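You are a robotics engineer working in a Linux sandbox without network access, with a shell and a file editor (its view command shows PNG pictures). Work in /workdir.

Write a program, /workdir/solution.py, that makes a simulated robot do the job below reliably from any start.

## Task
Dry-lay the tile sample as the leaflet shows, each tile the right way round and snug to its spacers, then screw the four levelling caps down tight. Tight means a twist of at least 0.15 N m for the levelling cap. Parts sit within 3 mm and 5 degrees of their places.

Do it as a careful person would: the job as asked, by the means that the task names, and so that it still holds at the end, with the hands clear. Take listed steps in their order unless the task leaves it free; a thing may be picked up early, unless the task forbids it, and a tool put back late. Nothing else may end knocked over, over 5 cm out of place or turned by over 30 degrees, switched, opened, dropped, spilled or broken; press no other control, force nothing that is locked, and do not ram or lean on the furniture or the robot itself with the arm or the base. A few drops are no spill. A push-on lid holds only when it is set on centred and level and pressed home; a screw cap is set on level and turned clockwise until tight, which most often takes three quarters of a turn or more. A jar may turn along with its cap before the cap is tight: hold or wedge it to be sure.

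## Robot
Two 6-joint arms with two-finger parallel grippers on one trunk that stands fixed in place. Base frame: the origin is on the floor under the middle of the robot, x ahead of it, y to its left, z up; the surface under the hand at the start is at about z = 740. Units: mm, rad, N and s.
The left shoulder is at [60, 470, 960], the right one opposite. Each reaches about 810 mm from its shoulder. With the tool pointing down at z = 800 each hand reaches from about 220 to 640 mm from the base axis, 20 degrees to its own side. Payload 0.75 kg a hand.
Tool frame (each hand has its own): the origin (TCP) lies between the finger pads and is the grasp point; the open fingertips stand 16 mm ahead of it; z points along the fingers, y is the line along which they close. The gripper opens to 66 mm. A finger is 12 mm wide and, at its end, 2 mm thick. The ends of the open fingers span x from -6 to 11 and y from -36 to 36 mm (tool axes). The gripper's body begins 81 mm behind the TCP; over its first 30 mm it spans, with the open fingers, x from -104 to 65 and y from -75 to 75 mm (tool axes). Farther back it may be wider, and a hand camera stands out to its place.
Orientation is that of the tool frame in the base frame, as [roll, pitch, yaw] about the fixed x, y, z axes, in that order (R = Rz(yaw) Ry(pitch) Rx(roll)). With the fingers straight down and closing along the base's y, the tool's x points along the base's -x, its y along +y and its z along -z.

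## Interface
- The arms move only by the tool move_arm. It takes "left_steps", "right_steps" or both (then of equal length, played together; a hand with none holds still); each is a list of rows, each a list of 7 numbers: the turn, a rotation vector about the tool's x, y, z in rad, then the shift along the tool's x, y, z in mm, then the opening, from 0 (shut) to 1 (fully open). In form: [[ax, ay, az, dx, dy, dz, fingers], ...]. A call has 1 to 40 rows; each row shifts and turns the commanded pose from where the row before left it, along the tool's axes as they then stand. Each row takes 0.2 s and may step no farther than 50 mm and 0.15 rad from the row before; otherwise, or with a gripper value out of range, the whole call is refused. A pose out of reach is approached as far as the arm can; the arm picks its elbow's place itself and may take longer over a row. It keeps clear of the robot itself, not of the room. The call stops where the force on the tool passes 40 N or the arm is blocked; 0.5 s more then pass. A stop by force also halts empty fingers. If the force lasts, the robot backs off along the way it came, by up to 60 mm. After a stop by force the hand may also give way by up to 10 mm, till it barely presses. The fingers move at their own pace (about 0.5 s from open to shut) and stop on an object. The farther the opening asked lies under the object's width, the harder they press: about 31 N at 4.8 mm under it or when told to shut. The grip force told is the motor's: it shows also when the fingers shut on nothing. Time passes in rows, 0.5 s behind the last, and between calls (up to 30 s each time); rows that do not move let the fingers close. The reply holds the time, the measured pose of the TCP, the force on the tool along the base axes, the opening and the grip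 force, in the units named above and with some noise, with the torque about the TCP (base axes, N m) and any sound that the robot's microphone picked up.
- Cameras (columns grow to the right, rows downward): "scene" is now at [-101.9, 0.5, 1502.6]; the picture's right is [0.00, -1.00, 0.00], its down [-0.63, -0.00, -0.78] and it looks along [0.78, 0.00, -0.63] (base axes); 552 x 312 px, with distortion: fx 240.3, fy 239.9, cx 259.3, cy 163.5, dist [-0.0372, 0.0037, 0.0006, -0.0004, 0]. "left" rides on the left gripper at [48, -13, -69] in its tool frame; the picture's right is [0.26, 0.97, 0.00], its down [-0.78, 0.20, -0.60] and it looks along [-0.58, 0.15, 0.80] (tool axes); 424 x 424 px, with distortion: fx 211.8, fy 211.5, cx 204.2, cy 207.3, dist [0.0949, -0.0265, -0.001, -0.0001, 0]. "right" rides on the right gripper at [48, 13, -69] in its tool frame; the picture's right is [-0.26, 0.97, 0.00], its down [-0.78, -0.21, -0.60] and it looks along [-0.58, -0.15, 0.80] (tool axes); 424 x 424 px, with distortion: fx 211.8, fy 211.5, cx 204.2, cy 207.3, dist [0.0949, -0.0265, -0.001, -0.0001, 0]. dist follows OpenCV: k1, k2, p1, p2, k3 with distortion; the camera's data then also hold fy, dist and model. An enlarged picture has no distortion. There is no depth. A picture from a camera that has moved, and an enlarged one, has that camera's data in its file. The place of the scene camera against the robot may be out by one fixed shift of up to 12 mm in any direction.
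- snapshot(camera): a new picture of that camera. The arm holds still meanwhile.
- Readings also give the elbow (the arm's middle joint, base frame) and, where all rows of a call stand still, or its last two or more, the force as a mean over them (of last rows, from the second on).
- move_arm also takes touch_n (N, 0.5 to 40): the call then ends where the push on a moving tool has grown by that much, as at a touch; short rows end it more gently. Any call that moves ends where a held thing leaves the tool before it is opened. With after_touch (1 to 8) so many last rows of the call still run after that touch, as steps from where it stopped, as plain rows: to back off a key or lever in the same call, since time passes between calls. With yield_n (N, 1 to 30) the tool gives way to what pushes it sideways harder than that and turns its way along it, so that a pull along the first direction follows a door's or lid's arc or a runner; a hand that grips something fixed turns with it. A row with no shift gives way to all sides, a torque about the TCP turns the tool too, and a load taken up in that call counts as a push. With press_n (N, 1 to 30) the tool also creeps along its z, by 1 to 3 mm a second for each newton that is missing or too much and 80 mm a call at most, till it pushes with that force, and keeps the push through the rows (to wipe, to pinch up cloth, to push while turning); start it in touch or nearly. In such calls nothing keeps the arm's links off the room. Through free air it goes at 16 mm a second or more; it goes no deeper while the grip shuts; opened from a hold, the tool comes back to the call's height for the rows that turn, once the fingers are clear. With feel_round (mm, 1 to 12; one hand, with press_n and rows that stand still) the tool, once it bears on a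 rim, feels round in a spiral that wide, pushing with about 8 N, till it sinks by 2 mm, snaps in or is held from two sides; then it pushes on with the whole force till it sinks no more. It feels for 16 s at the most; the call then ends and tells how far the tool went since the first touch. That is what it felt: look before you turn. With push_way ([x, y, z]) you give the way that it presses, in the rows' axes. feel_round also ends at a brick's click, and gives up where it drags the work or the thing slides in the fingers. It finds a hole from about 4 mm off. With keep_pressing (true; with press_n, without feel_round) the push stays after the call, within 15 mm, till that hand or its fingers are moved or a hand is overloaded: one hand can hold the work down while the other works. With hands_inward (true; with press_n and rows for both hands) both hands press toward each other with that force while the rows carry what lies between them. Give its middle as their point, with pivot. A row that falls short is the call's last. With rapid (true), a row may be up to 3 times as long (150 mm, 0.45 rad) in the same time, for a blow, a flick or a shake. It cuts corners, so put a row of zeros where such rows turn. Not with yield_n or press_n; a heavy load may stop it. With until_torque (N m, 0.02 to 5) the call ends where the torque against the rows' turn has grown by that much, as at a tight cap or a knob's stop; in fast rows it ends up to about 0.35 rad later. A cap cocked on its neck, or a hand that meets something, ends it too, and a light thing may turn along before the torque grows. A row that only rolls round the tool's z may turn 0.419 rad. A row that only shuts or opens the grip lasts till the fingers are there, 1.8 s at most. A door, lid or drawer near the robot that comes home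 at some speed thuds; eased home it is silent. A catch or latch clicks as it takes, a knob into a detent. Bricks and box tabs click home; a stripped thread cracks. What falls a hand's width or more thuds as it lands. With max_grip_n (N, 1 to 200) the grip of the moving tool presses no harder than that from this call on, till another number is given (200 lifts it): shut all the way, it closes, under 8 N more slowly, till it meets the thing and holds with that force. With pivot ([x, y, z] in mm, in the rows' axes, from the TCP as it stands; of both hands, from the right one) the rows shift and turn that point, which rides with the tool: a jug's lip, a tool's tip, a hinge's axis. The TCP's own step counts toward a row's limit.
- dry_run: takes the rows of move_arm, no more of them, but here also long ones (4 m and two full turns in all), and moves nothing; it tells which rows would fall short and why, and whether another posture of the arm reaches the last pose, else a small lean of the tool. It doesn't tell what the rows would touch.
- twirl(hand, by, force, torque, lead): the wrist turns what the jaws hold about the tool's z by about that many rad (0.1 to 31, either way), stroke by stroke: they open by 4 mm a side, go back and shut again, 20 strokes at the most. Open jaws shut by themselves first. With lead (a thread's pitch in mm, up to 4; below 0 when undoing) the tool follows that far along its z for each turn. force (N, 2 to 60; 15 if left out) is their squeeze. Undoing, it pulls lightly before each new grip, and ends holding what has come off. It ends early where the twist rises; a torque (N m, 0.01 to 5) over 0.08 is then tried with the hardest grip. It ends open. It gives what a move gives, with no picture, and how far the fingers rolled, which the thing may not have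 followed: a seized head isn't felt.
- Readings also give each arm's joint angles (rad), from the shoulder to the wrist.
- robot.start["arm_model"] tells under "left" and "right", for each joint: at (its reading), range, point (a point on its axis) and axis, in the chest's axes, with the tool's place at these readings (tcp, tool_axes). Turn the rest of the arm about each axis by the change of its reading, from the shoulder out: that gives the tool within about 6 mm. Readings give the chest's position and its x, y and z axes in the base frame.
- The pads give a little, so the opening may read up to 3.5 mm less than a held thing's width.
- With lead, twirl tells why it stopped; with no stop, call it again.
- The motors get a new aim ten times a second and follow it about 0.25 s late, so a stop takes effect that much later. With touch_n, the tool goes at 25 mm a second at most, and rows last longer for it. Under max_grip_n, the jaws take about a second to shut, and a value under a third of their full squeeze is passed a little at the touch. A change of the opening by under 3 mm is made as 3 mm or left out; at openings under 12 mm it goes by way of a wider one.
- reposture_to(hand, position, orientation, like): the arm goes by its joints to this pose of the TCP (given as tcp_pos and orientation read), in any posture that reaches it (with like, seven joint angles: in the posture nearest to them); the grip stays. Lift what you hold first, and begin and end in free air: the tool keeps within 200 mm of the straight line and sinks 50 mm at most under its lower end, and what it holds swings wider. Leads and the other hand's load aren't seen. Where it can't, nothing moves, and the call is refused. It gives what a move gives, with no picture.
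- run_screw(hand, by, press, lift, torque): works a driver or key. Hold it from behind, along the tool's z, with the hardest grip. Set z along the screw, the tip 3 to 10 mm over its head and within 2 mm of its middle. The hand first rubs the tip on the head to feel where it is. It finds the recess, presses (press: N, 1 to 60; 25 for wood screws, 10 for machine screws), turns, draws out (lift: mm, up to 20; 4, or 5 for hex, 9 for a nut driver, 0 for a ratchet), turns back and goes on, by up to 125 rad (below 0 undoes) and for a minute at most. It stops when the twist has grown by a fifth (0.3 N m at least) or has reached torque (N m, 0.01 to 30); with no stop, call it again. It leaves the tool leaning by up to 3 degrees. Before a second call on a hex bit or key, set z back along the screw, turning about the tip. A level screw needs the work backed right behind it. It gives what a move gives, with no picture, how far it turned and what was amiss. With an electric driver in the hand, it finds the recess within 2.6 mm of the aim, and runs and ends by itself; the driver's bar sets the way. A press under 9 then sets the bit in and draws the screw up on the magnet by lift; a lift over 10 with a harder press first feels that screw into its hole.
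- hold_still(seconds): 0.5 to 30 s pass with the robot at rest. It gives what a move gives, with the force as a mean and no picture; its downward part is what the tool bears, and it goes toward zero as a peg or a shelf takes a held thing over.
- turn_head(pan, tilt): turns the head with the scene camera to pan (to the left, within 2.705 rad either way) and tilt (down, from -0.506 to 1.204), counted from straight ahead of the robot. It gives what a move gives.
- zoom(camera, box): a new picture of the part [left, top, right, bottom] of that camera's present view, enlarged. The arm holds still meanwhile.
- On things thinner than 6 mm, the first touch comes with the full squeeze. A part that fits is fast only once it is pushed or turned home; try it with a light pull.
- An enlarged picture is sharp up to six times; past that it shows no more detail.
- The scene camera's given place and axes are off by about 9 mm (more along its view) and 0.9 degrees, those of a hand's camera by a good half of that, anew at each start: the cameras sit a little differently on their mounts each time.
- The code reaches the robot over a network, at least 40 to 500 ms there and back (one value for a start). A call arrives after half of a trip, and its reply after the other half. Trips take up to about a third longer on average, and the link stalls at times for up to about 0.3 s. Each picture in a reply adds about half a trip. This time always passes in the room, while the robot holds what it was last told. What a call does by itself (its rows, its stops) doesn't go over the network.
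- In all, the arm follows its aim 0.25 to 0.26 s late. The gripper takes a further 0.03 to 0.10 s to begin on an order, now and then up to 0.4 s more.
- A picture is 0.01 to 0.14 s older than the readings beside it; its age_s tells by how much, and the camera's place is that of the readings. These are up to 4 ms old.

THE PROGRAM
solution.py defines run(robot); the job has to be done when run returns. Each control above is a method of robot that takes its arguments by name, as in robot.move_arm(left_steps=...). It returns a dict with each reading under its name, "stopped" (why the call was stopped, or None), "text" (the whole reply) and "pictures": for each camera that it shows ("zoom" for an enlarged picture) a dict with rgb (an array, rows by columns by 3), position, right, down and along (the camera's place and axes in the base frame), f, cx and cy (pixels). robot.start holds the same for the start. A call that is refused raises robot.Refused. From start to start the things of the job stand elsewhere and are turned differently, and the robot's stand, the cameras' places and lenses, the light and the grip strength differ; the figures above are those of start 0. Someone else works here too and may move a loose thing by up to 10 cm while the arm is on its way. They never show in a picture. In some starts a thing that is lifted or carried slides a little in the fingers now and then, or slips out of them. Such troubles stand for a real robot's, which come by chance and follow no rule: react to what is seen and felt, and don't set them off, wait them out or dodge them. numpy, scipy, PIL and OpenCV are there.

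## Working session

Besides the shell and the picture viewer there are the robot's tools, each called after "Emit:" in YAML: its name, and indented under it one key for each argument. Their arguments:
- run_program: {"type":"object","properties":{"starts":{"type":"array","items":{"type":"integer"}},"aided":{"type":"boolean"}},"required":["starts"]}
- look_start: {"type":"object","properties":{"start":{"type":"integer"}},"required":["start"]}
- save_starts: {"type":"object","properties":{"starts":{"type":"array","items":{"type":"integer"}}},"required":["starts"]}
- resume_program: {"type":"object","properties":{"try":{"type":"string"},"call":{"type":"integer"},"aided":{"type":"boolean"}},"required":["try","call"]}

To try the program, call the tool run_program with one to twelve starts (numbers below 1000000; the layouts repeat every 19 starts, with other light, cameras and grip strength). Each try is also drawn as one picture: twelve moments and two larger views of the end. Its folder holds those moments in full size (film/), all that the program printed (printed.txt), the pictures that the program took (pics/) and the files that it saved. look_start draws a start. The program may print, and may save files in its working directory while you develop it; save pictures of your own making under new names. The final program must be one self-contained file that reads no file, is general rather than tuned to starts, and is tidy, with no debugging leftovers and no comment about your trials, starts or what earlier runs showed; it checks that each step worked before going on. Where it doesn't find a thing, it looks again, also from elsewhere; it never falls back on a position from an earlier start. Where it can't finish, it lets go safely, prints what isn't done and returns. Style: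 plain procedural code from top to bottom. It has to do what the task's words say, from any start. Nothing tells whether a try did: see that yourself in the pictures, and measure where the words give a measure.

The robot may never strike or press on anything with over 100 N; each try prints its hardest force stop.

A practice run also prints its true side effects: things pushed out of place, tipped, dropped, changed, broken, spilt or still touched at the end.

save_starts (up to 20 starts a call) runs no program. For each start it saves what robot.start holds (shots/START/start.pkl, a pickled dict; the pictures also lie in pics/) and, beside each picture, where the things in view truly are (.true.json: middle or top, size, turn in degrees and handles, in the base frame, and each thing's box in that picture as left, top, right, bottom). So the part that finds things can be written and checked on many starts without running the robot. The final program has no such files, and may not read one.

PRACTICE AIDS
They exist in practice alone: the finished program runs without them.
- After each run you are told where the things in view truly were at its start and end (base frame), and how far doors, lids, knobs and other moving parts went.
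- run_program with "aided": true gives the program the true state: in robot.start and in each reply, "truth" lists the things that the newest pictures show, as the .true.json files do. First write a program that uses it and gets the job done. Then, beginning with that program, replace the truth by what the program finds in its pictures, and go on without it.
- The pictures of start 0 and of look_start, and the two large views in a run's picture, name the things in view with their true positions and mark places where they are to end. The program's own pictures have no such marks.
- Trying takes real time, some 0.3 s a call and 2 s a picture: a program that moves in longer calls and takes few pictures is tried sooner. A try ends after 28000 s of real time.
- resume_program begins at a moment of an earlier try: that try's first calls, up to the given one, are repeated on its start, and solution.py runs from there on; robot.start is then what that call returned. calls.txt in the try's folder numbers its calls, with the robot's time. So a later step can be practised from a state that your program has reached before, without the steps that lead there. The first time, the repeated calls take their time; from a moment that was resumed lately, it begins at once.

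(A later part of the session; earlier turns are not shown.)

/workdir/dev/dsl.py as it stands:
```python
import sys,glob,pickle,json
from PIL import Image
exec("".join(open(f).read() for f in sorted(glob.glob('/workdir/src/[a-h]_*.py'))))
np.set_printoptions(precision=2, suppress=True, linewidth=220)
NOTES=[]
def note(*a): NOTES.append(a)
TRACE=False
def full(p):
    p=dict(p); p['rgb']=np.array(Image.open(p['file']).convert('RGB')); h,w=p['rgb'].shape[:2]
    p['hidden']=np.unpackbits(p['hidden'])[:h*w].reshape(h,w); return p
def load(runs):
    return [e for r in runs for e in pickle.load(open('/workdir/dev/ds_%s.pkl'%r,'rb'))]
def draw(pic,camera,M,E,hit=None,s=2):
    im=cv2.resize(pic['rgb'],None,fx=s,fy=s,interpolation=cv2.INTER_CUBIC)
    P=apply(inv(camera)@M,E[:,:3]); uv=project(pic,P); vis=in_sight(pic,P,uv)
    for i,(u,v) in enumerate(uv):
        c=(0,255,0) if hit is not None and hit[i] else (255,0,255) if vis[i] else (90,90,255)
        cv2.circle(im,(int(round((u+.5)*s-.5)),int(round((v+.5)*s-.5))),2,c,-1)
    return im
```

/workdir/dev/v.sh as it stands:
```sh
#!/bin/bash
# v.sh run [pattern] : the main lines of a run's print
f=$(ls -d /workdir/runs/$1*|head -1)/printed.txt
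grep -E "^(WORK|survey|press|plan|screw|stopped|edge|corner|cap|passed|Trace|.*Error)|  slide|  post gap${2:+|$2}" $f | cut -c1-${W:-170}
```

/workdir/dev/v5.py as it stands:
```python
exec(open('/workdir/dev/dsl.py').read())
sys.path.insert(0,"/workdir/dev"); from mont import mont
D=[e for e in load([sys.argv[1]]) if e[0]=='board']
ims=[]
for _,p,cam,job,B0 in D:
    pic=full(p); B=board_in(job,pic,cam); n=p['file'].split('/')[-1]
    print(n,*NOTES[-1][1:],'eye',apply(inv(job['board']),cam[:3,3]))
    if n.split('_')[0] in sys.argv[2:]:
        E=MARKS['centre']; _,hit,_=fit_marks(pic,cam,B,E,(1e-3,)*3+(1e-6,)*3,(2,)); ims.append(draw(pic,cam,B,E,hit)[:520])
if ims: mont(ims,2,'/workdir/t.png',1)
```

View /workdir/t.png

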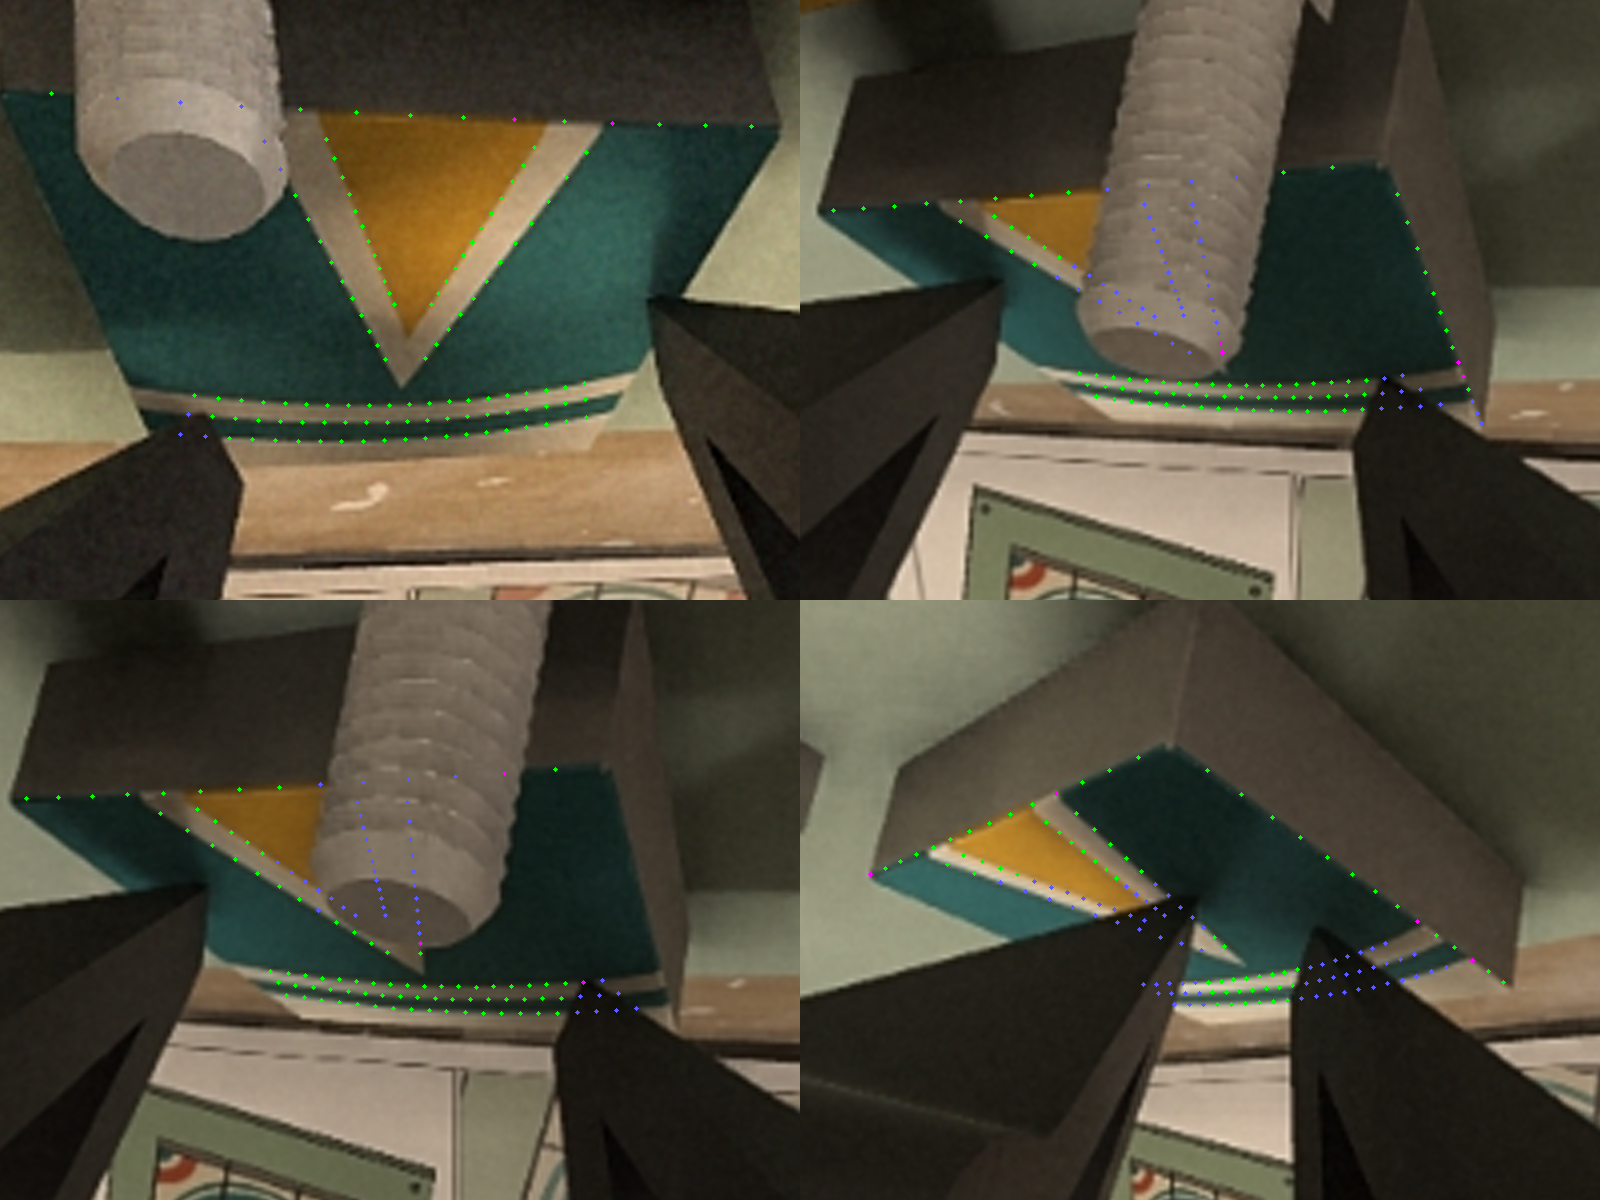

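```bash
cd /workdir; sed -i 's/for i,(u,v) in enumerate(uv):/for i,(u,v) in enumerate(uv.clip(-1e4,1e4)):/' dev/dsl.py; python3 dev/v5.py 032_start0 207 214 218 227 237 252 | head -40
```

```text
100_left.png 42 [-0.55  1.74  1.12 -0.57 -0.28 -0.05] [0.29 0.36 0.3 ] eye [  9.13 175.78  38.55]
107_left.png 35 [-0.72  1.58  1.31 -0.55 -0.2  -0.19] [0.43 0.38 0.22] eye [ 17.18 175.78  38.63]
128_left.png 47 [-0.8   2.52  1.48 -0.3   0.09 -0.28] [0.26 0.28 0.17] eye [ 20.05 152.08  39.06]
145_left.png 41 [-0.44  1.38  0.93 -0.11 -0.03  0.25] [0.3  0.6  0.21] eye [ 23.7  133.94  38.63]
168_left.png 45 [-0.43  0.93  0.43 -0.25 -0.09 -0.15] [0.13 0.91 0.41] eye [ 23.85 108.99  39.3 ]
182_left.png 50 [-0.7   1.21  0.51 -0.26 -0.02 -0.18] [0.09 0.69 0.37] eye [23.58 94.31 38.9 ]
199_left.png 46 [-0.24  1.66  0.57 -0.19 -0.   -0.08] [0.09 0.25 0.24] eye [ 0.45 61.05 38.27]
207_left.png 18 [ 0.54  0.22  0.13 -0.1  -0.02  0.02] [0.92 0.86 0.64] eye [ 8.95 56.3  38.24]
214_left.png 47 [-0.66  2.12  0.5  -0.19 -0.06 -0.04] [0.1  0.19 0.21] eye [-2.7  54.08 39.34]
218_left.png 35 [ 0.96  0.72 -0.32 -0.12 -0.08  0.05] [0.95 0.71 0.59] eye [ 2.57 50.22 37.99]
222_left.png 42 [-0.78  1.61  0.58 -0.09  0.04 -0.08] [0.1  0.21 0.24] eye [-1.73 54.47 38.57]
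227_left.png 31 [ 0.8   0.38 -0.07 -0.03 -0.03  0.01] [0.97 0.69 0.61] eye [ 1.54 47.5  38.69]
230_left.png 40 [-0.69  2.32  0.36 -0.17 -0.1  -0.03] [0.12 0.18 0.23] eye [-3.92 50.04 38.69]
237_left.png 73 [-0.39  2.5   0.42 -0.12 -0.06 -0.06] [0.15 0.17 0.19] eye [-14.03  49.75  39.26]
252_left.png 73 [-0.45  2.45  0.55 -0.04  0.01 -0.01] [0.14 0.14 0.16] eye [-14.56  43.96  39.  ]
270_left.png 57 [-0.41  1.4   0.73 -0.1   0.05 -0.08] [0.09 0.16 0.17] eye [-1.92 49.5  38.57]
277_left.png 80 [-0.58  2.22  0.72 -0.03  0.02  0.02] [0.17 0.17 0.18] eye [-17.55  48.18  38.77]
308_left.png 139 [-0.39  1.25  1.04 -0.17  0.01 -0.05] [0.17 0.08 0.17] eye [-57.9  141.37  56.1 ]
315_left.png 150 [-0.38  1.99  1.01 -0.1  -0.01 -0.08] [0.15 0.08 0.15] eye [-57.86 133.01  56.4 ]
321_left.png 162 [-0.31  1.54  0.71 -0.11  0.06 -0.02] [0.14 0.09 0.12] eye [-55.74 126.71  56.12]
323_left.png 165 [-0.43  1.43  0.77 -0.12  0.05 -0.02] [0.13 0.08 0.12] eye [-53.35 125.05  55.93]
341_left.png 157 [ 0.02  1.63  0.41 -0.02  0.04  0.1 ] [0.17 0.18 0.13] eye [-53.7  109.28  56.35]
345_left.png 134 [-0.29  1.31  0.75 -0.03 -0.    0.01] [0.15 0.12 0.18] eye [-59.76 113.15  56.36]
360_left.png 156 [ 0.06  1.5   0.39 -0.01  0.02  0.15] [0.21 0.24 0.16] eye [-56.82 103.09  55.92]
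376_left.png 140 [-0.42  1.48  1.09 -0.08  0.08  0.01] [0.16 0.1  0.12] eye [-63.67 120.08  49.27]
389_left.png 148 [-0.24  1.92  0.51 -0.01  0.06  0.13] [0.2  0.2  0.13] eye [-63.54 111.78  49.67]
402_left.png 149 [-0.05  2.04  0.75 -0.03  0.03  0.18] [0.19 0.18 0.13] eye [-64.91 108.42  49.58]
416_left.png 137 [0.06 2.03 0.43 0.03 0.05 0.2 ] [0.21 0.21 0.15] eye [-65.12 106.28  49.77]
452_right.png 128 [-0.84 -0.14  0.19 -0.22  0.05  0.13] [0.18 0.1  0.17] eye [ -73.78 -124.35   50.  ]
455_right.png 111 [-1.28 -0.4   0.33  0.01  0.08  0.14] [0.21 0.08 0.2 ] eye [ -74.38 -130.71   50.09]
459_right.png 116 [-0.88 -0.11 -0.06 -0.16  0.04  0.14] [0.19 0.1  0.18] eye [ -69.39 -127.54   49.61]
465_right.png 120 [-0.78  0.21  0.22  0.    0.01  0.16] [0.18 0.12 0.19] eye [ -66.17 -119.77   50.02]
468_right.png 120 [-0.74  0.04 -0.05 -0.09  0.    0.19] [0.19 0.16 0.2 ] eye [ -62.86 -118.1    49.63]
484_right.png 117 [-0.49  0.07  0.16  0.    0.02 -0.07] [0.43 0.47 0.3 ] eye [ -65.42 -100.77   49.89]
488_right.png 105 [-0.91  0.02  0.07 -0.15  0.01  0.03] [0.32 0.33 0.26] eye [ -69.8  -103.54   49.8 ]
497_right.png 113 [-0.54  0.01  0.3  -0.07  0.03  0.01] [0.36 0.36 0.27] eye [-68.87 -95.78  50.36]
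513_right.png 134 [-0.67  0.07 -0.08 -0.13 -0.1   0.05] [0.22 0.24 0.21] eye [ -61.58 -111.4    56.46]
524_right.png 140 [-0.49  0.1   0.   -0.02 -0.05 -0.02] [0.56 0.64 0.43] eye [ -59.58 -104.53   56.86]
564_left.png 179 [-0.12  1.36  0.56  0.   -0.04  0.21] [0.08 0.06 0.07] eye [-146.28   47.33   55.87]
571_left.png 180 [0.06 1.14 0.44 0.03 0.1  0.24] [0.08 0.07 0.06] eye [-139.27   44.83   56.17]
```

View /workdir/t.png

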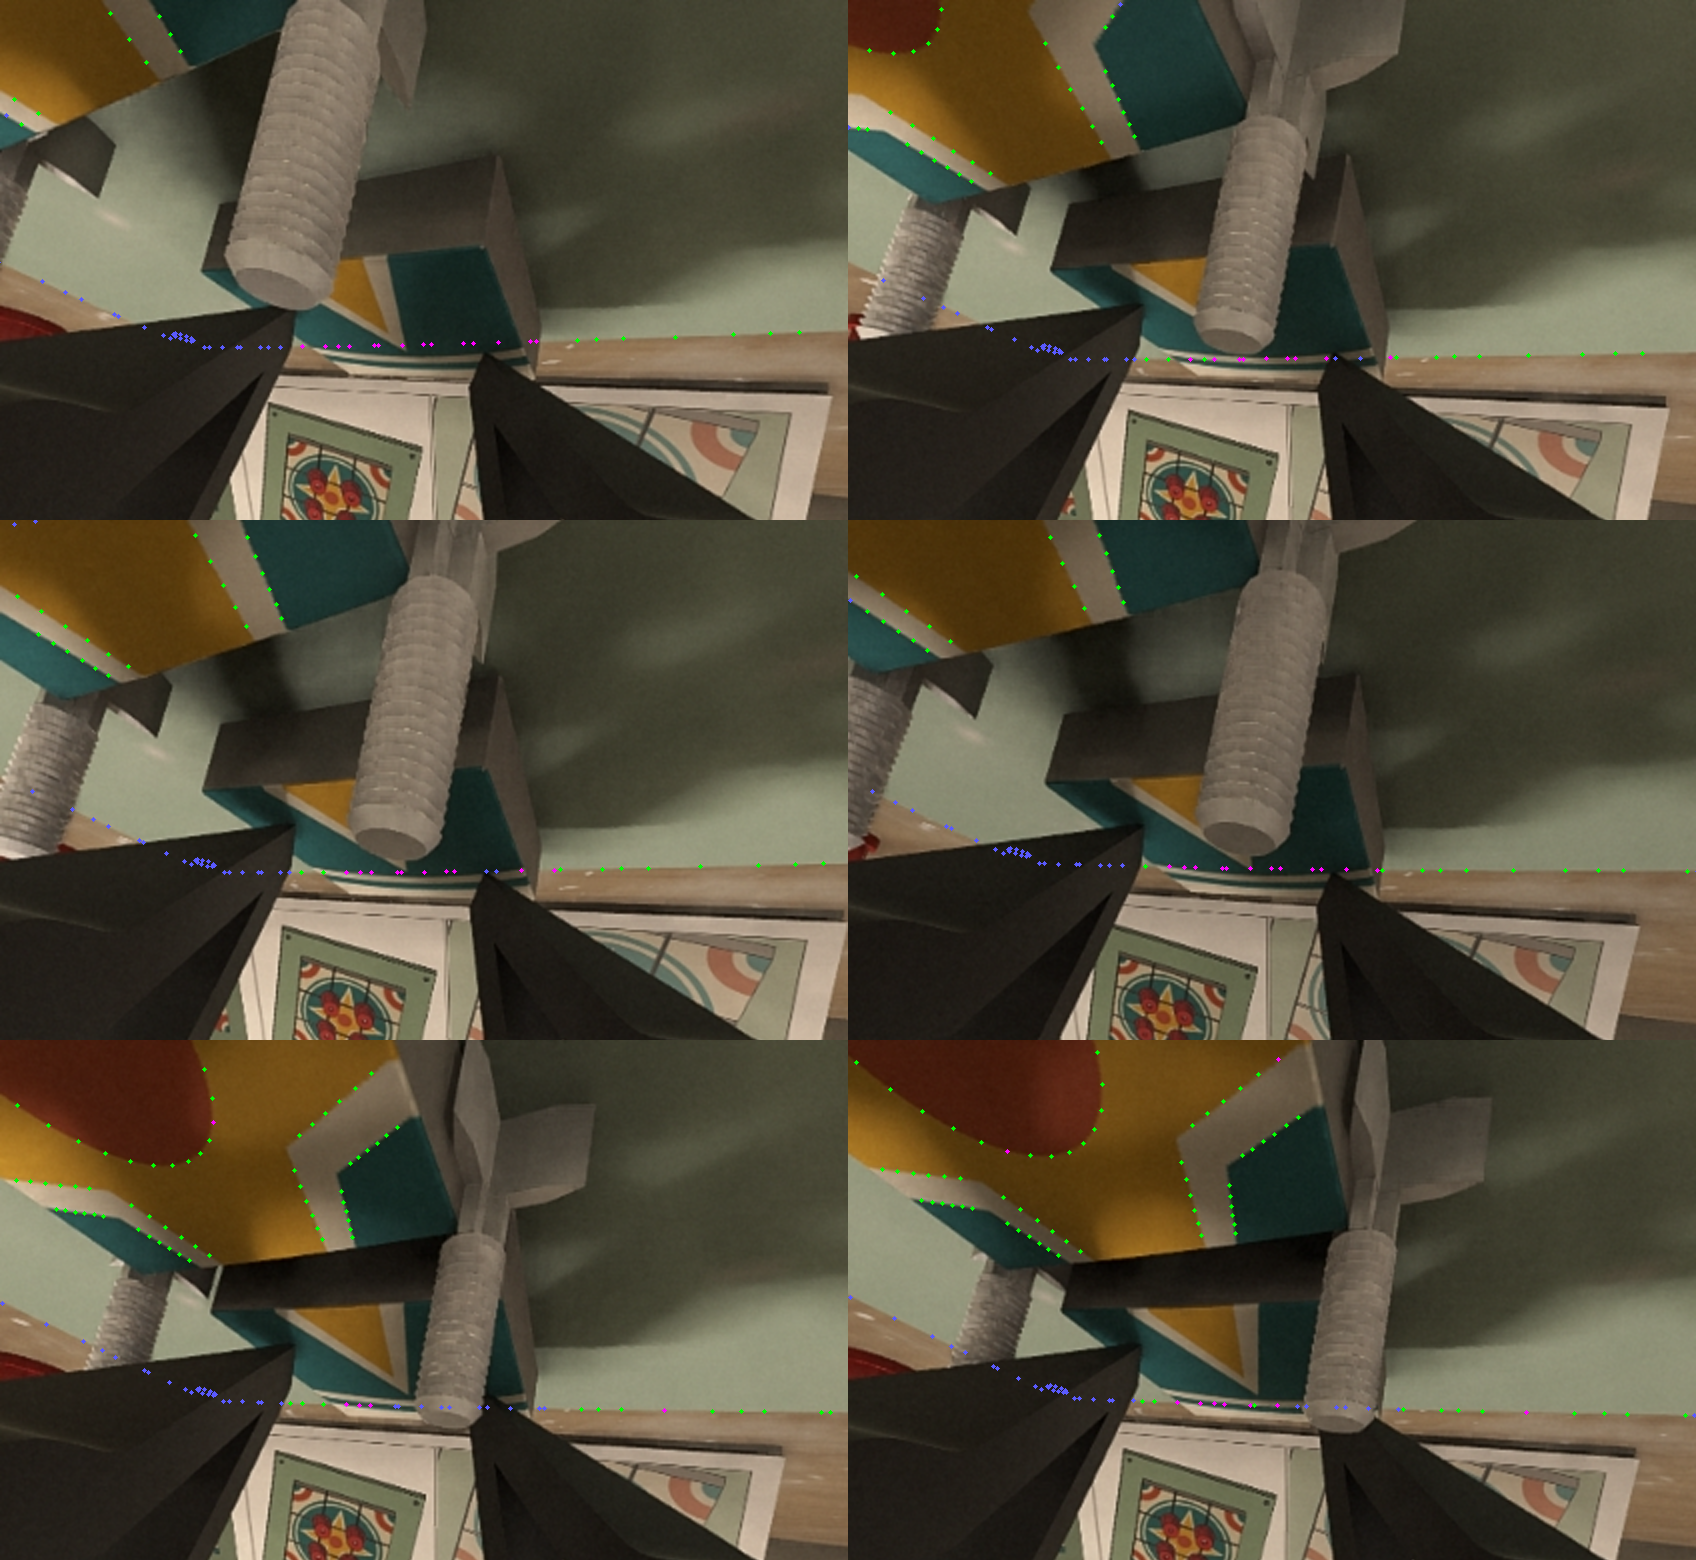

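```bash
cd /workdir; awk '/slide edge 1 .* t 491/,/slide edge 1 .* t 536/' runs/032_start0/printed.txt | grep -E "  at |slide" | cut -c1-150; echo; awk '/slide edge 3 .* t 693/,/slide edge 3 .* t 727/' runs/032_start0/printed.txt | grep -E "  at |slide" | cut -c1-150
```

```text
  slide edge 1 [ 8.81 -0.11 -2.75] slip [-0.25  0.96 -0.38] rim 9 room 14 t 491 [ 7.31 -2.42 -2.5 ]
     at [ 6.8  -2.44 -2.82] lag -0.6 fr 6.1 F [-14.52  -0.35  20.6 ] ur 0.99 rock -17 -157 roll 0.15
  slide edge 1 [ 7.73 -1.91 -3.05] slip [ 0.54  1.64 -0.61] rim 8 room 6 t 493 [-2.5   0.    0.92]
     at [ 7.5  -2.53 -2.18] lag 0.0 fr 6.2 F [-15.38   4.92  21.7 ] ur 0.48 rock 46 209 roll -0.26
     at [ 7.2  -2.48 -2.01] lag 0.4 fr 6.2 F [-11.53   6.54  19.6 ] ur 0.40 rock -0 -154 roll 0.07
     at [ 6.77 -2.7  -1.92] lag 0.6 fr 6.3 F [-13.58   6.66  20.1 ] ur 0.40 rock -21 -70 roll 0.06
     at [ 6.22 -2.72 -1.84] lag 0.9 fr 6.3 F [-14.73   5.83  23.1 ] ur 0.39 rock 27 162 roll -0.09
     at [ 5.89 -2.59 -1.62] lag 1.3 fr 6.3 F [-12.04   6.5   22.7 ] ur 0.39 rock 20 -24 roll -0.11
     at [ 5.5  -2.54 -1.7 ] lag 1.6 fr 6.3 F [-13.77   7.01  21.6 ] ur 0.39 rock -2 -74 roll -0.06
     at [ 4.62 -3.07 -1.03] lag 1.5 fr 6.5 F [-13.2    6.31  22.8 ] ur 0.39 rock 4 20 roll -0.12
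     at [ 4.2  -3.12 -0.9 ] lag 1.8 fr 6.5 F [-18.67   7.08  23.  ] ur 0.38 rock 8 13 roll -0.08
     at [ 3.34 -3.14 -0.61] lag 1.9 fr 6.6 F [-18.89   7.15  23.7 ] ur 0.38 rock 8 1 roll -0.06
     at [ 2.43 -3.26 -0.12] lag 2.0 fr 6.7 F [-15.69   7.2   22.5 ] ur 0.38 rock 40 107 roll -0.30
     at [ 1.5  -3.71  0.31] lag 1.9 fr 6.9 F [-18.06   5.34  21.7 ] ur 0.38 rock 72 107 roll -0.15
     at [ 0.32 -3.82  0.79] lag 1.8 fr 7.0 F [-17.96   6.58  22.4 ] ur 0.37 rock 77 15 roll -0.09
     at [-0.8  -4.09  0.78] lag 1.7 fr 7.1 F [-18.28   7.87  21.7 ] ur 0.37 rock 81 15 roll -0.10
     at [-1.22 -4.07  0.89] lag 2.0 fr 7.2 F [-16.56   7.22  22.3 ] ur 0.37 rock 79 -7 roll -0.12
     at [-1.43 -4.26  0.88] lag 2.3 fr 7.2 F [-17.12   7.4   21.5 ] ur 0.37 rock 77 -7 roll -0.12
     at [-3.77 -4.63  0.78] lag 1.6 fr 7.5 F [-17.36   7.17  22.  ] ur 0.37 rock 91 46 roll -0.08
  slide edge 1 [ 1.41 -2.2  -3.51] slip [ 5.98  3.62 -4.78] rim 4 room 10 t 514 [8.   0.   1.05]
     at [ 3.34  0.72 -2.43] lag 0.9 fr 6.3 F [16.16 -2.73 12.2 ] ur -0.85 rock 90 -2 roll -0.06
     at [ 5.3   0.74 -1.27] lag 0.9 fr 6.3 F [11.89 -2.82 12.2 ] ur -0.66 rock 87 -11 roll -0.12
     at [8.44 0.79 0.23] lag 1.2 fr 6.2 F [11.12 -2.59 13.4 ] ur -0.72 rock 41 -155 roll -0.01
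  slide edge 1 [ 7.69 -0.83 -0.12] slip [ 4.79  2.3  -5.22] rim 5 room 1 t 518 [-2.5   0.    0.04]
     at [ 8.1  -1.11  0.02] lag 1.1 fr 6.1 F [-10.93   6.91  18.4 ] ur 0.57 rock -21 -205 roll 0.03
     at [ 7.78 -1.13  0.  ] lag 1.6 fr 6.1 F [-16.42   6.77  21.7 ] ur 0.54 rock -80 -197 roll 0.03
     at [ 7.51 -1.39  0.41] lag 2.0 fr 6.1 F [-16.38   5.63  21.2 ] ur 0.54 rock -102 -72 roll -0.04
     at [ 6.06 -1.79  0.5 ] lag 1.9 fr 6.3 F [-15.8    5.84  22.6 ] ur 0.50 rock -125 -79 roll -0.06
     at [ 5.95 -1.85  0.63] lag 2.3 fr 6.3 F [-16.16   7.36  23.2 ] ur 0.44 rock -177 -174 roll -0.02
     at [ 4.82 -2.06  0.69] lag 2.3 fr 6.4 F [-17.69   6.98  22.4 ] ur 0.43 rock -225 -160 roll -0.04
     at [ 3.13 -2.28  0.88] lag 2.1 fr 6.6 F [-17.52   6.58  23.4 ] ur 0.40 rock -124 338 roll -0.31
     at [ 2.25 -2.56  0.75] lag 2.1 fr 6.7 F [-18.26   7.91  22.4 ] ur 0.39 rock -122 6 roll -0.11
     at [ 1.68 -2.66  0.53] lag 2.3 fr 6.8 F [-19.1    7.33  22.2 ] ur 0.39 rock 15 456 roll 0.05
     at [ 0.5  -2.96  0.28] lag 2.1 fr 7.0 F [-14.21   5.68  21.2 ] ur 0.39 rock 132 392 roll 0.16
     at [ 0.32 -3.01  0.2 ] lag 2.5 fr 7.0 F [-17.66   7.61  21.1 ] ur 0.38 rock 252 398 roll 0.36
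     at [-0.3  -3.08 -0.38] lag 2.7 fr 7.1 F [-13.68   6.12  21.4 ] ur 0.38 rock 423 571 roll 0.45
     at [-1.95 -3.15 -0.79] lag 2.5 fr 7.2 F [-14.19   7.77  20.7 ] ur 0.38 rock 459 122 roll 0.76
     at [-2.21 -3.36 -1.09] lag 2.5 fr 7.3 F [-12.33   6.19  20.5 ] ur 0.38 rock 478 63 roll 0.82
  slide edge 1 [ 4.68 -0.96 -0.99] slip [12.03  3.99 -4.97] rim -2 room 2 t 536 [ 0.72 -0.43 -0.28]

  slide edge 3 [7.68 1.93 2.63] slip [-0.11  0.04  1.51] rim 10 room 4 t 693 [-2.5   0.   -0.79]
     at [6.93 2.34 1.21] lag 0.4 fr 6.1 F [-15.1   -6.31  21.5 ] ur 0.51 rock 263 190 roll 0.42
     at [6.18 2.48 0.48] lag 0.5 fr 6.2 F [-18.45  -7.22  23.4 ] ur 0.44 rock 257 -19 roll 0.53
     at [5.77 2.46 0.34] lag 0.9 fr 6.2 F [-15.97  -7.26  23.3 ] ur 0.40 rock 280 75 roll 0.49
     at [5.37 2.69 0.34] lag 1.1 fr 6.3 F [-17.5   -7.78  22.8 ] ur 0.40 rock 307 93 roll 0.48
     at [4.94 2.65 0.18] lag 1.4 fr 6.4 F [-15.07  -6.98  22.5 ] ur 0.39 rock 258 -164 roll 0.59
     at [ 3.12  3.05 -0.32] lag 1.0 fr 6.6 F [-10.61  -7.17  22.8 ] ur 0.39 rock 269 35 roll 0.50
     at [ 2.27  3.39 -1.08] lag 0.9 fr 6.7 F [-16.18  -8.78  20.9 ] ur 0.38 rock 299 99 roll 0.56
     at [ 1.85  3.17 -1.19] lag 1.3 fr 6.7 F [-18.34  -8.34  23.7 ] ur 0.38 rock 310 39 roll 0.57
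     at [ 0.99  3.27 -1.55] lag 1.4 fr 6.8 F [-16.03  -7.97  23.9 ] ur 0.38 rock 263 -157 roll 0.80
     at [ 0.04  3.42 -1.65] lag 1.4 fr 6.9 F [-13.36  -7.79  21.7 ] ur 0.38 rock 299 118 roll 0.46
     at [-0.9   3.61 -1.74] lag 1.4 fr 7.0 F [-17.64  -8.53  23.4 ] ur 0.37 rock 328 98 roll 0.50
     at [-1.3   3.55 -1.74] lag 1.7 fr 7.1 F [-14.34  -9.32  22.4 ] ur 0.37 rock 362 113 roll 0.49
     at [-2.01  3.44 -1.74] lag 1.9 fr 7.1 F [-16.23  -8.56  22.6 ] ur 0.37 rock 387 84 roll 0.49
     at [-3.87  3.21 -2.12] lag 1.5 fr 7.2 F [-12.66  -8.12  21.8 ] ur 0.37 rock 317 -234 roll 0.60
  slide edge 3 [1.23 1.57 2.91] slip [ 5.06 -1.3   6.28] rim 4 room 8 t 712 [ 8.    0.   -0.87]
     at [3.77 0.1  1.41] lag 0.9 fr 6.1 F [11.72  3.11 10.9 ] ur -0.82 rock 271 -154 roll 0.68
     at [ 6.41  0.33 -0.36] lag 1.0 fr 6.0 F [13.22  3.81 11.7 ] ur -0.74 rock 243 -95 roll 0.70
     at [ 8.1  -0.11 -1.  ] lag 1.1 fr 6.1 F [15.07  3.66 13.1 ] ur -0.82 rock 212 -103 roll 0.69
  slide edge 3 [ 8.05  0.22 -0.51] slip [ 5.05 -1.27  6.87] rim 4 room 1 t 716 [ 1.05  0.07 -0.07]
     at [ 7.14  0.78 -1.25] lag 0.6 fr 6.1 F [-12.64  -6.19  21.9 ] ur 0.65 rock 216 16 roll 0.41
     at [ 6.22  0.95 -1.2 ] lag 0.9 fr 6.1 F [-14.42  -6.22  22.3 ] ur 0.58 rock 236 66 roll 0.49
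     at [ 5.7   0.88 -1.19] lag 1.3 fr 6.1 F [-18.3   -6.52  22.9 ] ur 0.56 rock 260 81 roll 0.51
     at [ 4.89  1.07 -1.18] lag 1.6 fr 6.2 F [-19.18  -6.    22.2 ] ur 0.57 rock 297 123 roll 0.51
     at [ 3.46  1.27 -1.29] lag 1.6 fr 6.2 F [-19.42  -6.83  22.5 ] ur 0.54 rock 342 149 roll 0.51
     at [ 2.87  1.35 -1.34] lag 2.0 fr 6.2 F [-18.73  -7.84  22.6 ] ur 0.51 rock 401 195 roll 0.42
     at [ 2.52  1.39 -1.54] lag 2.4 fr 6.3 F [-17.88  -6.72  23.1 ] ur 0.50 rock 377 -78 roll 0.56
     at [ 1.71  1.58 -1.53] lag 2.4 fr 6.3 F [-16.8   -7.14  22.5 ] ur 0.50 rock 401 77 roll 0.57
  slide edge 3 [ 4.49  0.3  -0.57] slip [ 7.96 -1.8   7.81] rim 1 room -0 t 727 [ 0.5   0.13 -0.15]
```

```bash
cd /workdir; W=130 dev/v.sh 032_start7 | grep -E "slide|WORK|press" | head -64
```

```text
WORK ('edge', 0) 1
press plan right ([(35, -12, 50, 0, 0)], 0) cost 5.1
  slide edge 0 [ 14.93 -25.75   2.64] slip [-0.93  0.49  0.01] rim 5 room 16 t 192 [ 15.81 -11.78   2.55]
  slide edge 0 [ 16.94 -12.76   2.93] slip [-0.71  0.09  0.27] rim 5 room 7 t 204 [16.48 -3.5   2.5 ]
  slide edge 0 [17.83 -3.39  2.97] slip [-0.57  0.06  0.37] rim 5 room 4 t 210 [ 8.46 -0.46  2.5 ]
  slide edge 0 [ 9.88 -1.2   2.99] slip [ 0.14 -0.53  0.49] rim 5 room 1 t 215 [8.39 2.52 2.5 ]
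WORK ('edge', 0) 2
press plan right ([(35, 6, 50, 0, 0)], 0) cost 4.3
  slide edge 0 [ 9.69 -0.79  3.35] slip [ 0.18  0.04 -0.07] rim 10 room 7 t 241 [8.19 2.75 2.5 ]
  slide edge 0 [9.03 2.56 3.35] slip [ 0.14 -0.77  0.67] rim 9 room 5 t 248 [-2.5  0.  -1. ]
  slide edge 0 [1.27 0.27 1.85] slip [4.15 0.25 2.88] rim 8 room 3 t 254 [-2.5   0.   -0.56]
  slide edge 0 [0.62 0.3  1.58] slip [7.13 1.02 3.84] rim 6 room 0 t 256 [-2.5   0.   -0.47]
WORK ('edge', 1) 1
press plan left ([(23, -6, 50, 0, 0)], 0) cost 4.0
  slide edge 1 [14.14 -9.92  2.49] slip [ 1.35 -0.31 -0.06] rim 9 room 17 t 315 [16.26 -3.5   2.5 ]
  slide edge 1 [16.59 -3.7   2.77] slip [ 1.4  -0.38 -0.03] rim 9 room 10 t 318 [ 8.37 -0.57  2.5 ]
  slide edge 1 [ 8.83 -2.    3.21] slip [ 2.07 -0.45  0.18] rim 8 room 6 t 331 [7.33 2.67 2.5 ]
  slide edge 1 [7.9  1.91 3.34] slip [ 2.42 -1.84  0.54] rim 7 room 3 t 333 [-2.5  0.  -1. ]
  slide edge 1 [0.74 0.45 2.24] slip [ 5.09 -0.67  2.93] rim 7 room 6 t 341 [ 8.    0.   -0.67]
  slide edge 1 [6.43 0.29 1.09] slip [ 4.12 -0.31  3.61] rim 7 room 2 t 344 [-2.5   0.   -0.33]
  slide edge 1 [ 2.25 -0.2   0.76] slip [8.5  0.83 4.12] rim 5 room -1 t 354 [-1.75 -0.03 -0.07]
WORK ('edge', 1) 2
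press plan right ([(35, 0, 50, 0, 0)], 0) cost 3.4
  slide edge 1 [ 2.18 -0.09  0.63] slip [ 0.05 -1.49 -0.36] rim 8 room 6 t 378 [-2.5   0.   -0.19]
  slide edge 1 [-0.17  0.36  0.39] slip [ 3.22 -1.32 -0.48] rim 8 room 3 t 380 snug
WORK ('edge', 3) 1
press plan right ([(30, 6, 50, 0, 0)], 0) cost 4.4
  slide edge 3 [11.95  3.48 -2.41] slip [ 0.73 -0.64 -0.07] rim 9 room 10 t 445 [ 9.69 -2.25 -2.5 ]
  slide edge 3 [ 9.74 -1.14 -2.29] slip [ 1.02  0.03 -0.18] rim 10 room 4 t 447 [-2.5   0.    0.69]
  slide edge 3 [ 2.52  0.01 -0.92] slip [ 6.02 -1.71 -2.2 ] rim 6 room 1 t 458 [-1.48  0.    0.03]
WORK ('edge', 3) 2
press plan right ([(23, 0, 50, 0, -6)], 0) cost 5.3
  slide edge 3 [ 1.83  0.04 -1.06] slip [ 0.12 -0.64 -0.04] rim 5 room 8 t 482 [-2.5   0.    0.32]
  slide edge 3 [-0.34  0.52 -0.19] slip [ 2.79 -1.05 -0.59] rim 7 room 6 t 488 snug
WORK ('edge', 2) 1
press plan left ([(35, 6, 50, 0, 0)], 0) cost 5.1
  slide edge 2 [14.69  9.37 -2.67] slip [ 0.18 -0.33 -0.14] rim 10 room 21 t 542 [16.35  3.5  -2.5 ]
  slide edge 2 [16.41  3.88 -2.66] slip [ 0.28 -0.39 -0.26] rim 10 room 13 t 544 [ 8.31  0.62 -2.5 ]
  slide edge 2 [ 8.86  1.35 -2.97] slip [ 1.24  0.26 -0.38] rim 10 room 9 t 559 [ 7.36 -2.54 -2.5 ]
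  slide edge 2 [ 7.72 -2.   -3.19] slip [ 1.87  1.88 -1.22] rim 8 room 3 t 561 [-2.5   0.    0.96]
  slide edge 2 [-0.2  -0.07 -1.06] slip [ 3.56  1.2  -3.41] rim 8 room 3 t 569 snug
WORK ('corner', 0) 1
press plan left ([(35, -6, 43, 0, 0)], 0) cost 6.1
  slide corner 0 [ 4.88 32.57  0.08] slip [-0.93  0.21 -0.13] rim 12 room 26 t 624 [ 5.49 18.58  0.04]
  slide corner 0 [ 6.15 18.11  0.08] slip [-1.15  0.21 -0.42] rim 12 room 17 t 633 [6.04 6.04 0.  ]
  slide corner 0 [7.18 6.79 0.08] slip [-1.15  0.3  -0.94] rim 12 room 6 t 642 [-2.42 -2.32  0.  ]
  slide corner 0 [-0.64  0.02 -0.03] slip [ 0.76  2.52 -0.85] rim 10 room 4 t 649 snug
WORK ('corner', 3) 1
press plan right ([(30, 6, 50, 0, -6)], 0) cost 5.4
  slide corner 3 [14.42 10.01  0.14] slip [ 0.7   0.14 -0.25] rim 6 room 12 t 704 [2.97 1.94 0.05]
  slide corner 3 [2.17 3.11 0.97] slip [1.06 0.01 0.09] rim 6 room 6 t 716 [-2.03 -2.65  0.  ]
  slide corner 3 [ 0.75 -0.27  0.46] slip [2.58 2.86 0.54] rim 7 room 3 t 723 snug
WORK ('corner', 1) 1
press plan left ([(23, 0, 50, 0, 0)], 0) cost 1.3
  slide corner 1 [ 4.29 14.13 -0.47] slip [0.67 0.63 0.09] rim 9 room 36 t 774 [-0.07  0.83 -0.11]
  slide corner 1 [-0.45  1.79 -0.09] slip [0.72 0.78 0.22] rim 9 room 34 t 783 [-1.12 -3.1   0.  ]
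  slide corner 1 [-0.6   0.58  0.05] slip [1.9  4.27 0.48] rim 5 room 32 t 788 snug
WORK ('corner', 2) 1
press plan right ([(23, 0, 50, 0, 0)], 0) cost 2.4
  slide corner 2 [13.52  2.25  0.1 ] slip [-0.29  0.38 -0.01] rim 10 room 37 t 840 [-0.22 -0.45  0.02]
  slide corner 2 [ 1.41 -0.51 -0.35] slip [ 0.37  0.91 -0.26] rim 10 room 34 t 850 [-3.1 -1.2  0. ]
  slide corner 2 [ 0.21 -0.58 -0.43] slip [ 3.05  1.85 -0.85] rim 7 room 31 t 855 snug
WORK ('cap', 0) 1
WORK ('cap', 0) 2
```

```bash
cd /workdir; for r in 032_start7 032_start0; do awk '/WORK \(.cap/,/^screw|^cap/' runs/$r/printed.txt | grep -E "WORK|measure|post|  board|settled" | cut -c1-130; done | head -170
```

```text
WORK ('cap', 0) 1
  measure cap share 0.61 [-1.25 -0.12 -1.51 -0.04  0.58 -0.  ]
  settled 0 [ 0.46 -0.04  0.62] [ 0.03 -0.27 -0.12]
  settled 1 [-0.1  -0.58 -0.64] [-0.08  0.15 -0.21]
  measure cap share 0.62 [-0.9   0.69  0.53  0.08  0.62  0.  ]
  board 310 [-0.72  0.09  0.24  0.03  0.08 -0.02] [0.04 0.06 0.07]
  settled 6 [-0.23  0.15 -1.24] [ 0.36 -0.23  0.01]
  post over 27.2 [0.27 0.05] (0, 0)
  post gap 22.4 [ 2.79 -0.83]
  measure cap share 0.60 [ 0.3  -0.19  0.11  0.41  2.95 -0.  ]
  board 305 [-0.86  0.08  0.32  0.03  0.09 -0.03] [0.04 0.06 0.07]
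  settled 4 [ 0.4  -0.03 -0.39] [-0.48 -0.12  0.13]
  post over 26.4 [-0.31 -0.26] (0, 0)
  post gap 21.9 [ 2.11 -0.23]
  measure cap share 0.60 [ 0.81 -0.13  0.19  0.35  2.99 -0.  ]
  board 316 [-0.84  0.08  0.44  0.01  0.07 -0.01] [0.05 0.06 0.07]
  settled 3 [-0.11  0.03 -0.39] [ 0.3   0.16 -0.38]
  post over 26.4 [0.1  0.06] (np.float64(1.3), np.float64(0.0))
  post gap 21.2 [ 1.98 -0.05]
  measure cap share 0.56 [1.36 0.25 0.06 0.07 7.06 0.  ]
  board 338 [-0.8   0.12  0.16  0.02  0.06 -0.01] [0.05 0.05 0.07]
WORK ('cap', 0) 2
  measure cap share 0.58 [-1.09 -0.01 -1.53 -0.14  0.66  0.  ]
  settled 0 [-0.95  0.32 -0.94] [ 0.12 -0.02 -0.07]
  settled 0 [0.84 0.55 0.58] [ 0.02 -0.3   0.2 ]
  measure cap share 0.62 [-1.47  0.82  0.55  0.09  0.7  -0.  ]
  board 320 [-0.65  0.1   0.39  0.03  0.08 -0.03] [0.04 0.05 0.07]
  not settled [ 1.16 -1.01  1.54] [-0.03 -0.18  0.2 ]
  post over 24.5 [-1.54 -0.07] (0, 0)
  post gap 14.8 [-0.63 -0.31]
  post gap 9.2 [-0.4   0.36]
WORK ('cap', 3) 1
  measure cap share 0.78 [ 1.34  1.24 -0.64  0.29  0.66  0.  ]
  settled 1 [-0.02 -0.29  0.07] [-0.19 -0.03 -0.25]
  settled 0 [-0.73  0.44 -1.15] [ 0.05  0.17 -0.18]
  measure cap share 0.58 [-0.55  0.98  0.1  -0.47  0.3   0.  ]
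  board 360 [-0.22  0.47  0.55 -0.   -0.06  0.06] [0.04 0.04 0.06]
  settled 9 [-0.3  -0.29 -0.8 ] [-0.01  0.21  0.29]
  post over 26.8 [0.41 0.03] (0, 0)
  post gap 20.7 [2.42 0.59]
  measure cap share 0.52 [ 1.   -0.05  0.5  -0.78  6.34  0.  ]
  board 342 [-0.12  0.5   0.69  0.02 -0.04  0.06] [0.04 0.05 0.07]
  settled 2 [-0.4  -0.18 -0.53] [ 0.67 -0.05  0.13]
  post over 26.5 [ 0.42 -0.13] (0, 0)
  post gap 13.9 [ 0.35 -0.35]
  post gap 9.6 [-0.14 -0.4 ]
WORK ('cap', 1) 1
  measure cap share 0.68 [ 0.26  0.44 -0.23  0.02  0.46  0.  ]
  settled 1 [-0.76 -0.14  0.47] [-0.21  0.33  0.04]
  settled 1 [0.4  1.27 0.91] [ 0.2  -0.45  0.35]
  measure cap share 0.64 [ 0.81  0.93  0.69 -0.3   0.21  0.  ]
  board 337 [ 0.24  0.2   0.77 -0.18  0.03  0.07] [0.05 0.03 0.06]
  not settled [-0.77 -0.4  -1.26] [0.04 0.46 0.4 ]
  post over 27.3 [ 0.84 -0.24] (0, 0)
  post gap 23.4 [3.68 0.73]
  measure cap share 0.61 [ 0.5   0.07  0.02 -0.05  3.08 -0.  ]
  board 331 [ 0.16  0.39  0.81 -0.18  0.05  0.07] [0.05 0.03 0.07]
  not settled [-0.85 -1.38 -2.27] [-0.58 -0.2  -0.16]
  post over 28.3 [1.56 0.43] (0, 0)
  post gap 21.8 [3.5 0. ]
  measure cap share 0.59 [ 0.63  0.07  0.19 -0.2   6.03 -0.  ]
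  board 334 [ 0.14  0.18  1.07 -0.16  0.06  0.07] [0.05 0.03 0.06]
WORK ('cap', 1) 2
  measure cap share 0.64 [ 0.59  0.52 -0.55  0.29  0.66  0.  ]
  settled 0 [-0.39 -0.91 -0.94] [-0.35 -0.08  0.03]
  settled 3 [0.44 0.55 1.08] [ 0.52 -0.76  0.12]
  measure cap share 0.60 [-0.13  0.68  0.81  0.15  0.38  0.  ]
  board 333 [ 0.14  0.16  1.16 -0.18  0.04  0.08] [0.05 0.03 0.06]
  settled 1 [-0.2  -0.1   0.54] [-0.36 -0.05  0.01]
  post over 25.5 [ 0.21 -0.07] (0, 0)
  post gap 13.9 [0.13 0.08]
  post gap 9.2 [-0.11  0.26]
WORK ('cap', 1) 3
WORK ('cap', 1) 4
WORK ('cap', 1) 5
WORK ('cap', 0) 1
  measure cap share 0.76 [ 0.    0.54 -0.27  0.02  0.53  0.  ]
  settled 1 [ 0.27  0.5  -0.39] [ 0.23 -0.28  0.04]
  settled 0 [ 0.48 -0.49  0.24] [-0.18  0.13 -0.19]
  measure cap share 0.63 [-0.82 -0.38  0.85 -0.17  0.5  -0.  ]
  board 392 [-0.33  0.65  0.48 -0.04  0.05  0.03] [0.04 0.04 0.06]
  settled 2 [0.43 0.12 0.74] [-0.59 -0.41  0.09]
  post over 25.3 [-0.26 -0.36] (0, 0)
  post gap 22.3 [ 2.35 -0.03]
  measure cap share 0.61 [-0.32  0.1   0.07  0.41  1.9   0.  ]
  board 384 [-0.68  0.77  0.17 -0.05  0.05  0.05] [0.04 0.04 0.06]
  not settled [-1.08 -1.46 -1.05] [-0.34 -0.12  0.04]
  post over 27.1 [-0.06  1.82] (0, 0)
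  post gap 22.2 [0.84 1.48]
  measure cap share 0.65 [0.62 0.04 0.23 0.05 0.36 0.  ]
  board 382 [-0.46  0.92  0.4  -0.06  0.04  0.04] [0.04 0.04 0.06]
  settled 2 [ 0.16  0.32 -1.3 ] [0.53 0.54 0.12]
  post over 27.3 [ 0.07 -0.35] (np.float64(1.3), np.float64(0.0))
  post gap 10.9 [-1.29  0.72]
  post gap 9.5 [-1.26  0.55]
WORK ('cap', 3) 1
  measure cap share 0.71 [-0.41 -0.   -0.83 -0.15  0.64 -0.  ]
  settled 1 [1.01 0.6  1.51] [ 0.16 -0.27  0.14]
  settled 2 [ 0.35 -1.11  0.82] [-0.06 -0.51 -0.15]
  measure cap share 0.63 [-1.91  0.07  0.64  0.19  0.04  0.  ]
  board 356 [-0.96 -0.05  0.14 -0.01 -0.02 -0.04] [0.04 0.05 0.06]
  settled 4 [0.25 0.23 0.93] [-0.12  0.16 -0.14]
  post over 25.1 [-0.34 -0.  ] (0, 0)
  post gap 21.5 [0.9  0.33]
  measure cap share 0.64 [ 0.17 -0.08  0.31 -0.17  0.3  -0.  ]
  board 347 [-0.65 -0.05 -0.1  -0.02 -0.02 -0.03] [0.05 0.06 0.08]
  not settled [ 0.62  0.38 -0.18] [ 0.86 -0.73  0.4 ]
  post over 26.2 [-0.71  0.13] (0, 0)
  post gap 16.2 [-0.01  0.42]
  post gap 9.6 [-0.3   0.39]
WORK ('cap', 1) 1
  measure cap share 0.71 [-0.21  0.68 -1.64  0.16  1.05 -0.  ]
  settled 6 [-0.14  0.21 -1.24] [0.23 0.31 0.3 ]
  settled 0 [-0.72  0.66  0.65] [0.35 0.13 0.1 ]
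  measure cap share 0.63 [-1.27 -0.35 -2.86 -0.43 -1.48  0.  ]
  board 342 [-0.7   0.03  0.41 -0.03  0.12 -0.01] [0.05 0.04 0.07]
  settled 8 [0.31 0.15 0.72] [-0.3   0.07  0.13]
  post over 25.3 [-0.32  0.14] (0, 0)
  post gap 17.9 [0.55 0.2 ]
  post gap 12.2 [ 0.17 -0.03]
  measure cap share 0.60 [ 0.11  0.14 -3.09  0.35  0.36  0.  ]
  board 339 [-0.37  0.11  0.32 -0.03  0.13 -0.02] [0.05 0.04 0.07]
  settled 7 [-0.06 -0.18 -0.86] [ 0.53 -0.58  0.14]
  post over 26.9 [0.17 0.07] (0, 0)
  post gap 23.7 [2.66 0.1 ]
  measure cap share 0.61 [ 0.55  0.02 -0.3  -0.27  1.51 -0.  ]
  board 337 [-0.4  -0.01  0.28 -0.02  0.13 -0.  ] [0.06 0.04 0.07]
  settled 1 [-0.11  0.24 -1.34] [0.66 0.04 0.05]
  post over 27.3 [-0.11 -0.24] (np.float64(1.3), np.float64(0.0))
  post gap 21.2 [1.09 0.38]
  measure cap share 0.57 [-0.24 -0.14  0.49 -0.2   2.99  0.  ]
  board 327 [-0.53 -0.11  0.31 -0.03  0.14 -0.  ] [0.06 0.04 0.07]
  settled 8 [ 0.27 -0.18 -0.05] [-0.13 -0.32 -0.45]
  post over 26.0 [-0.04  0.33] (np.float64(-1.3), np.float64(1.5920408388915593e-16))
  post gap 13.8 [-0.02  0.36]
  post gap 9.7 [ 0.91 -0.02]
WORK ('cap', 1) 2
WORK ('cap', 2) 1
  measure cap share 0.64 [-0.26  0.44  0.37 -0.1   0.4   0.  ]
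  settled 2 [-0.69 -0.65  0.28] [ 0.05 -0.42 -0.44]
  settled 2 [-0.14  0.5   0.27] [ 0.05 -0.35  0.06]
  measure cap share 0.57 [-0.48 -0.39 -0.19  0.13  0.44  0.  ]
  board 309 [-0.17  0.85  0.26  0.04  0.08 -0.01] [0.05 0.04 0.08]
  not settled [-0.67 -1.31  0.18] [-0.95  1.32 -0.25]
  post over 25.8 [-0.47  1.4 ] (0, 0)
  post gap 12.1 [-0.87  0.52]
  post gap 8.6 [-0.59  0.17]
WORK ('cap', 2) 2
WORK ('cap', 2) 3
WORK ('cap', 2) 4
WORK ('cap', 2) 5
```

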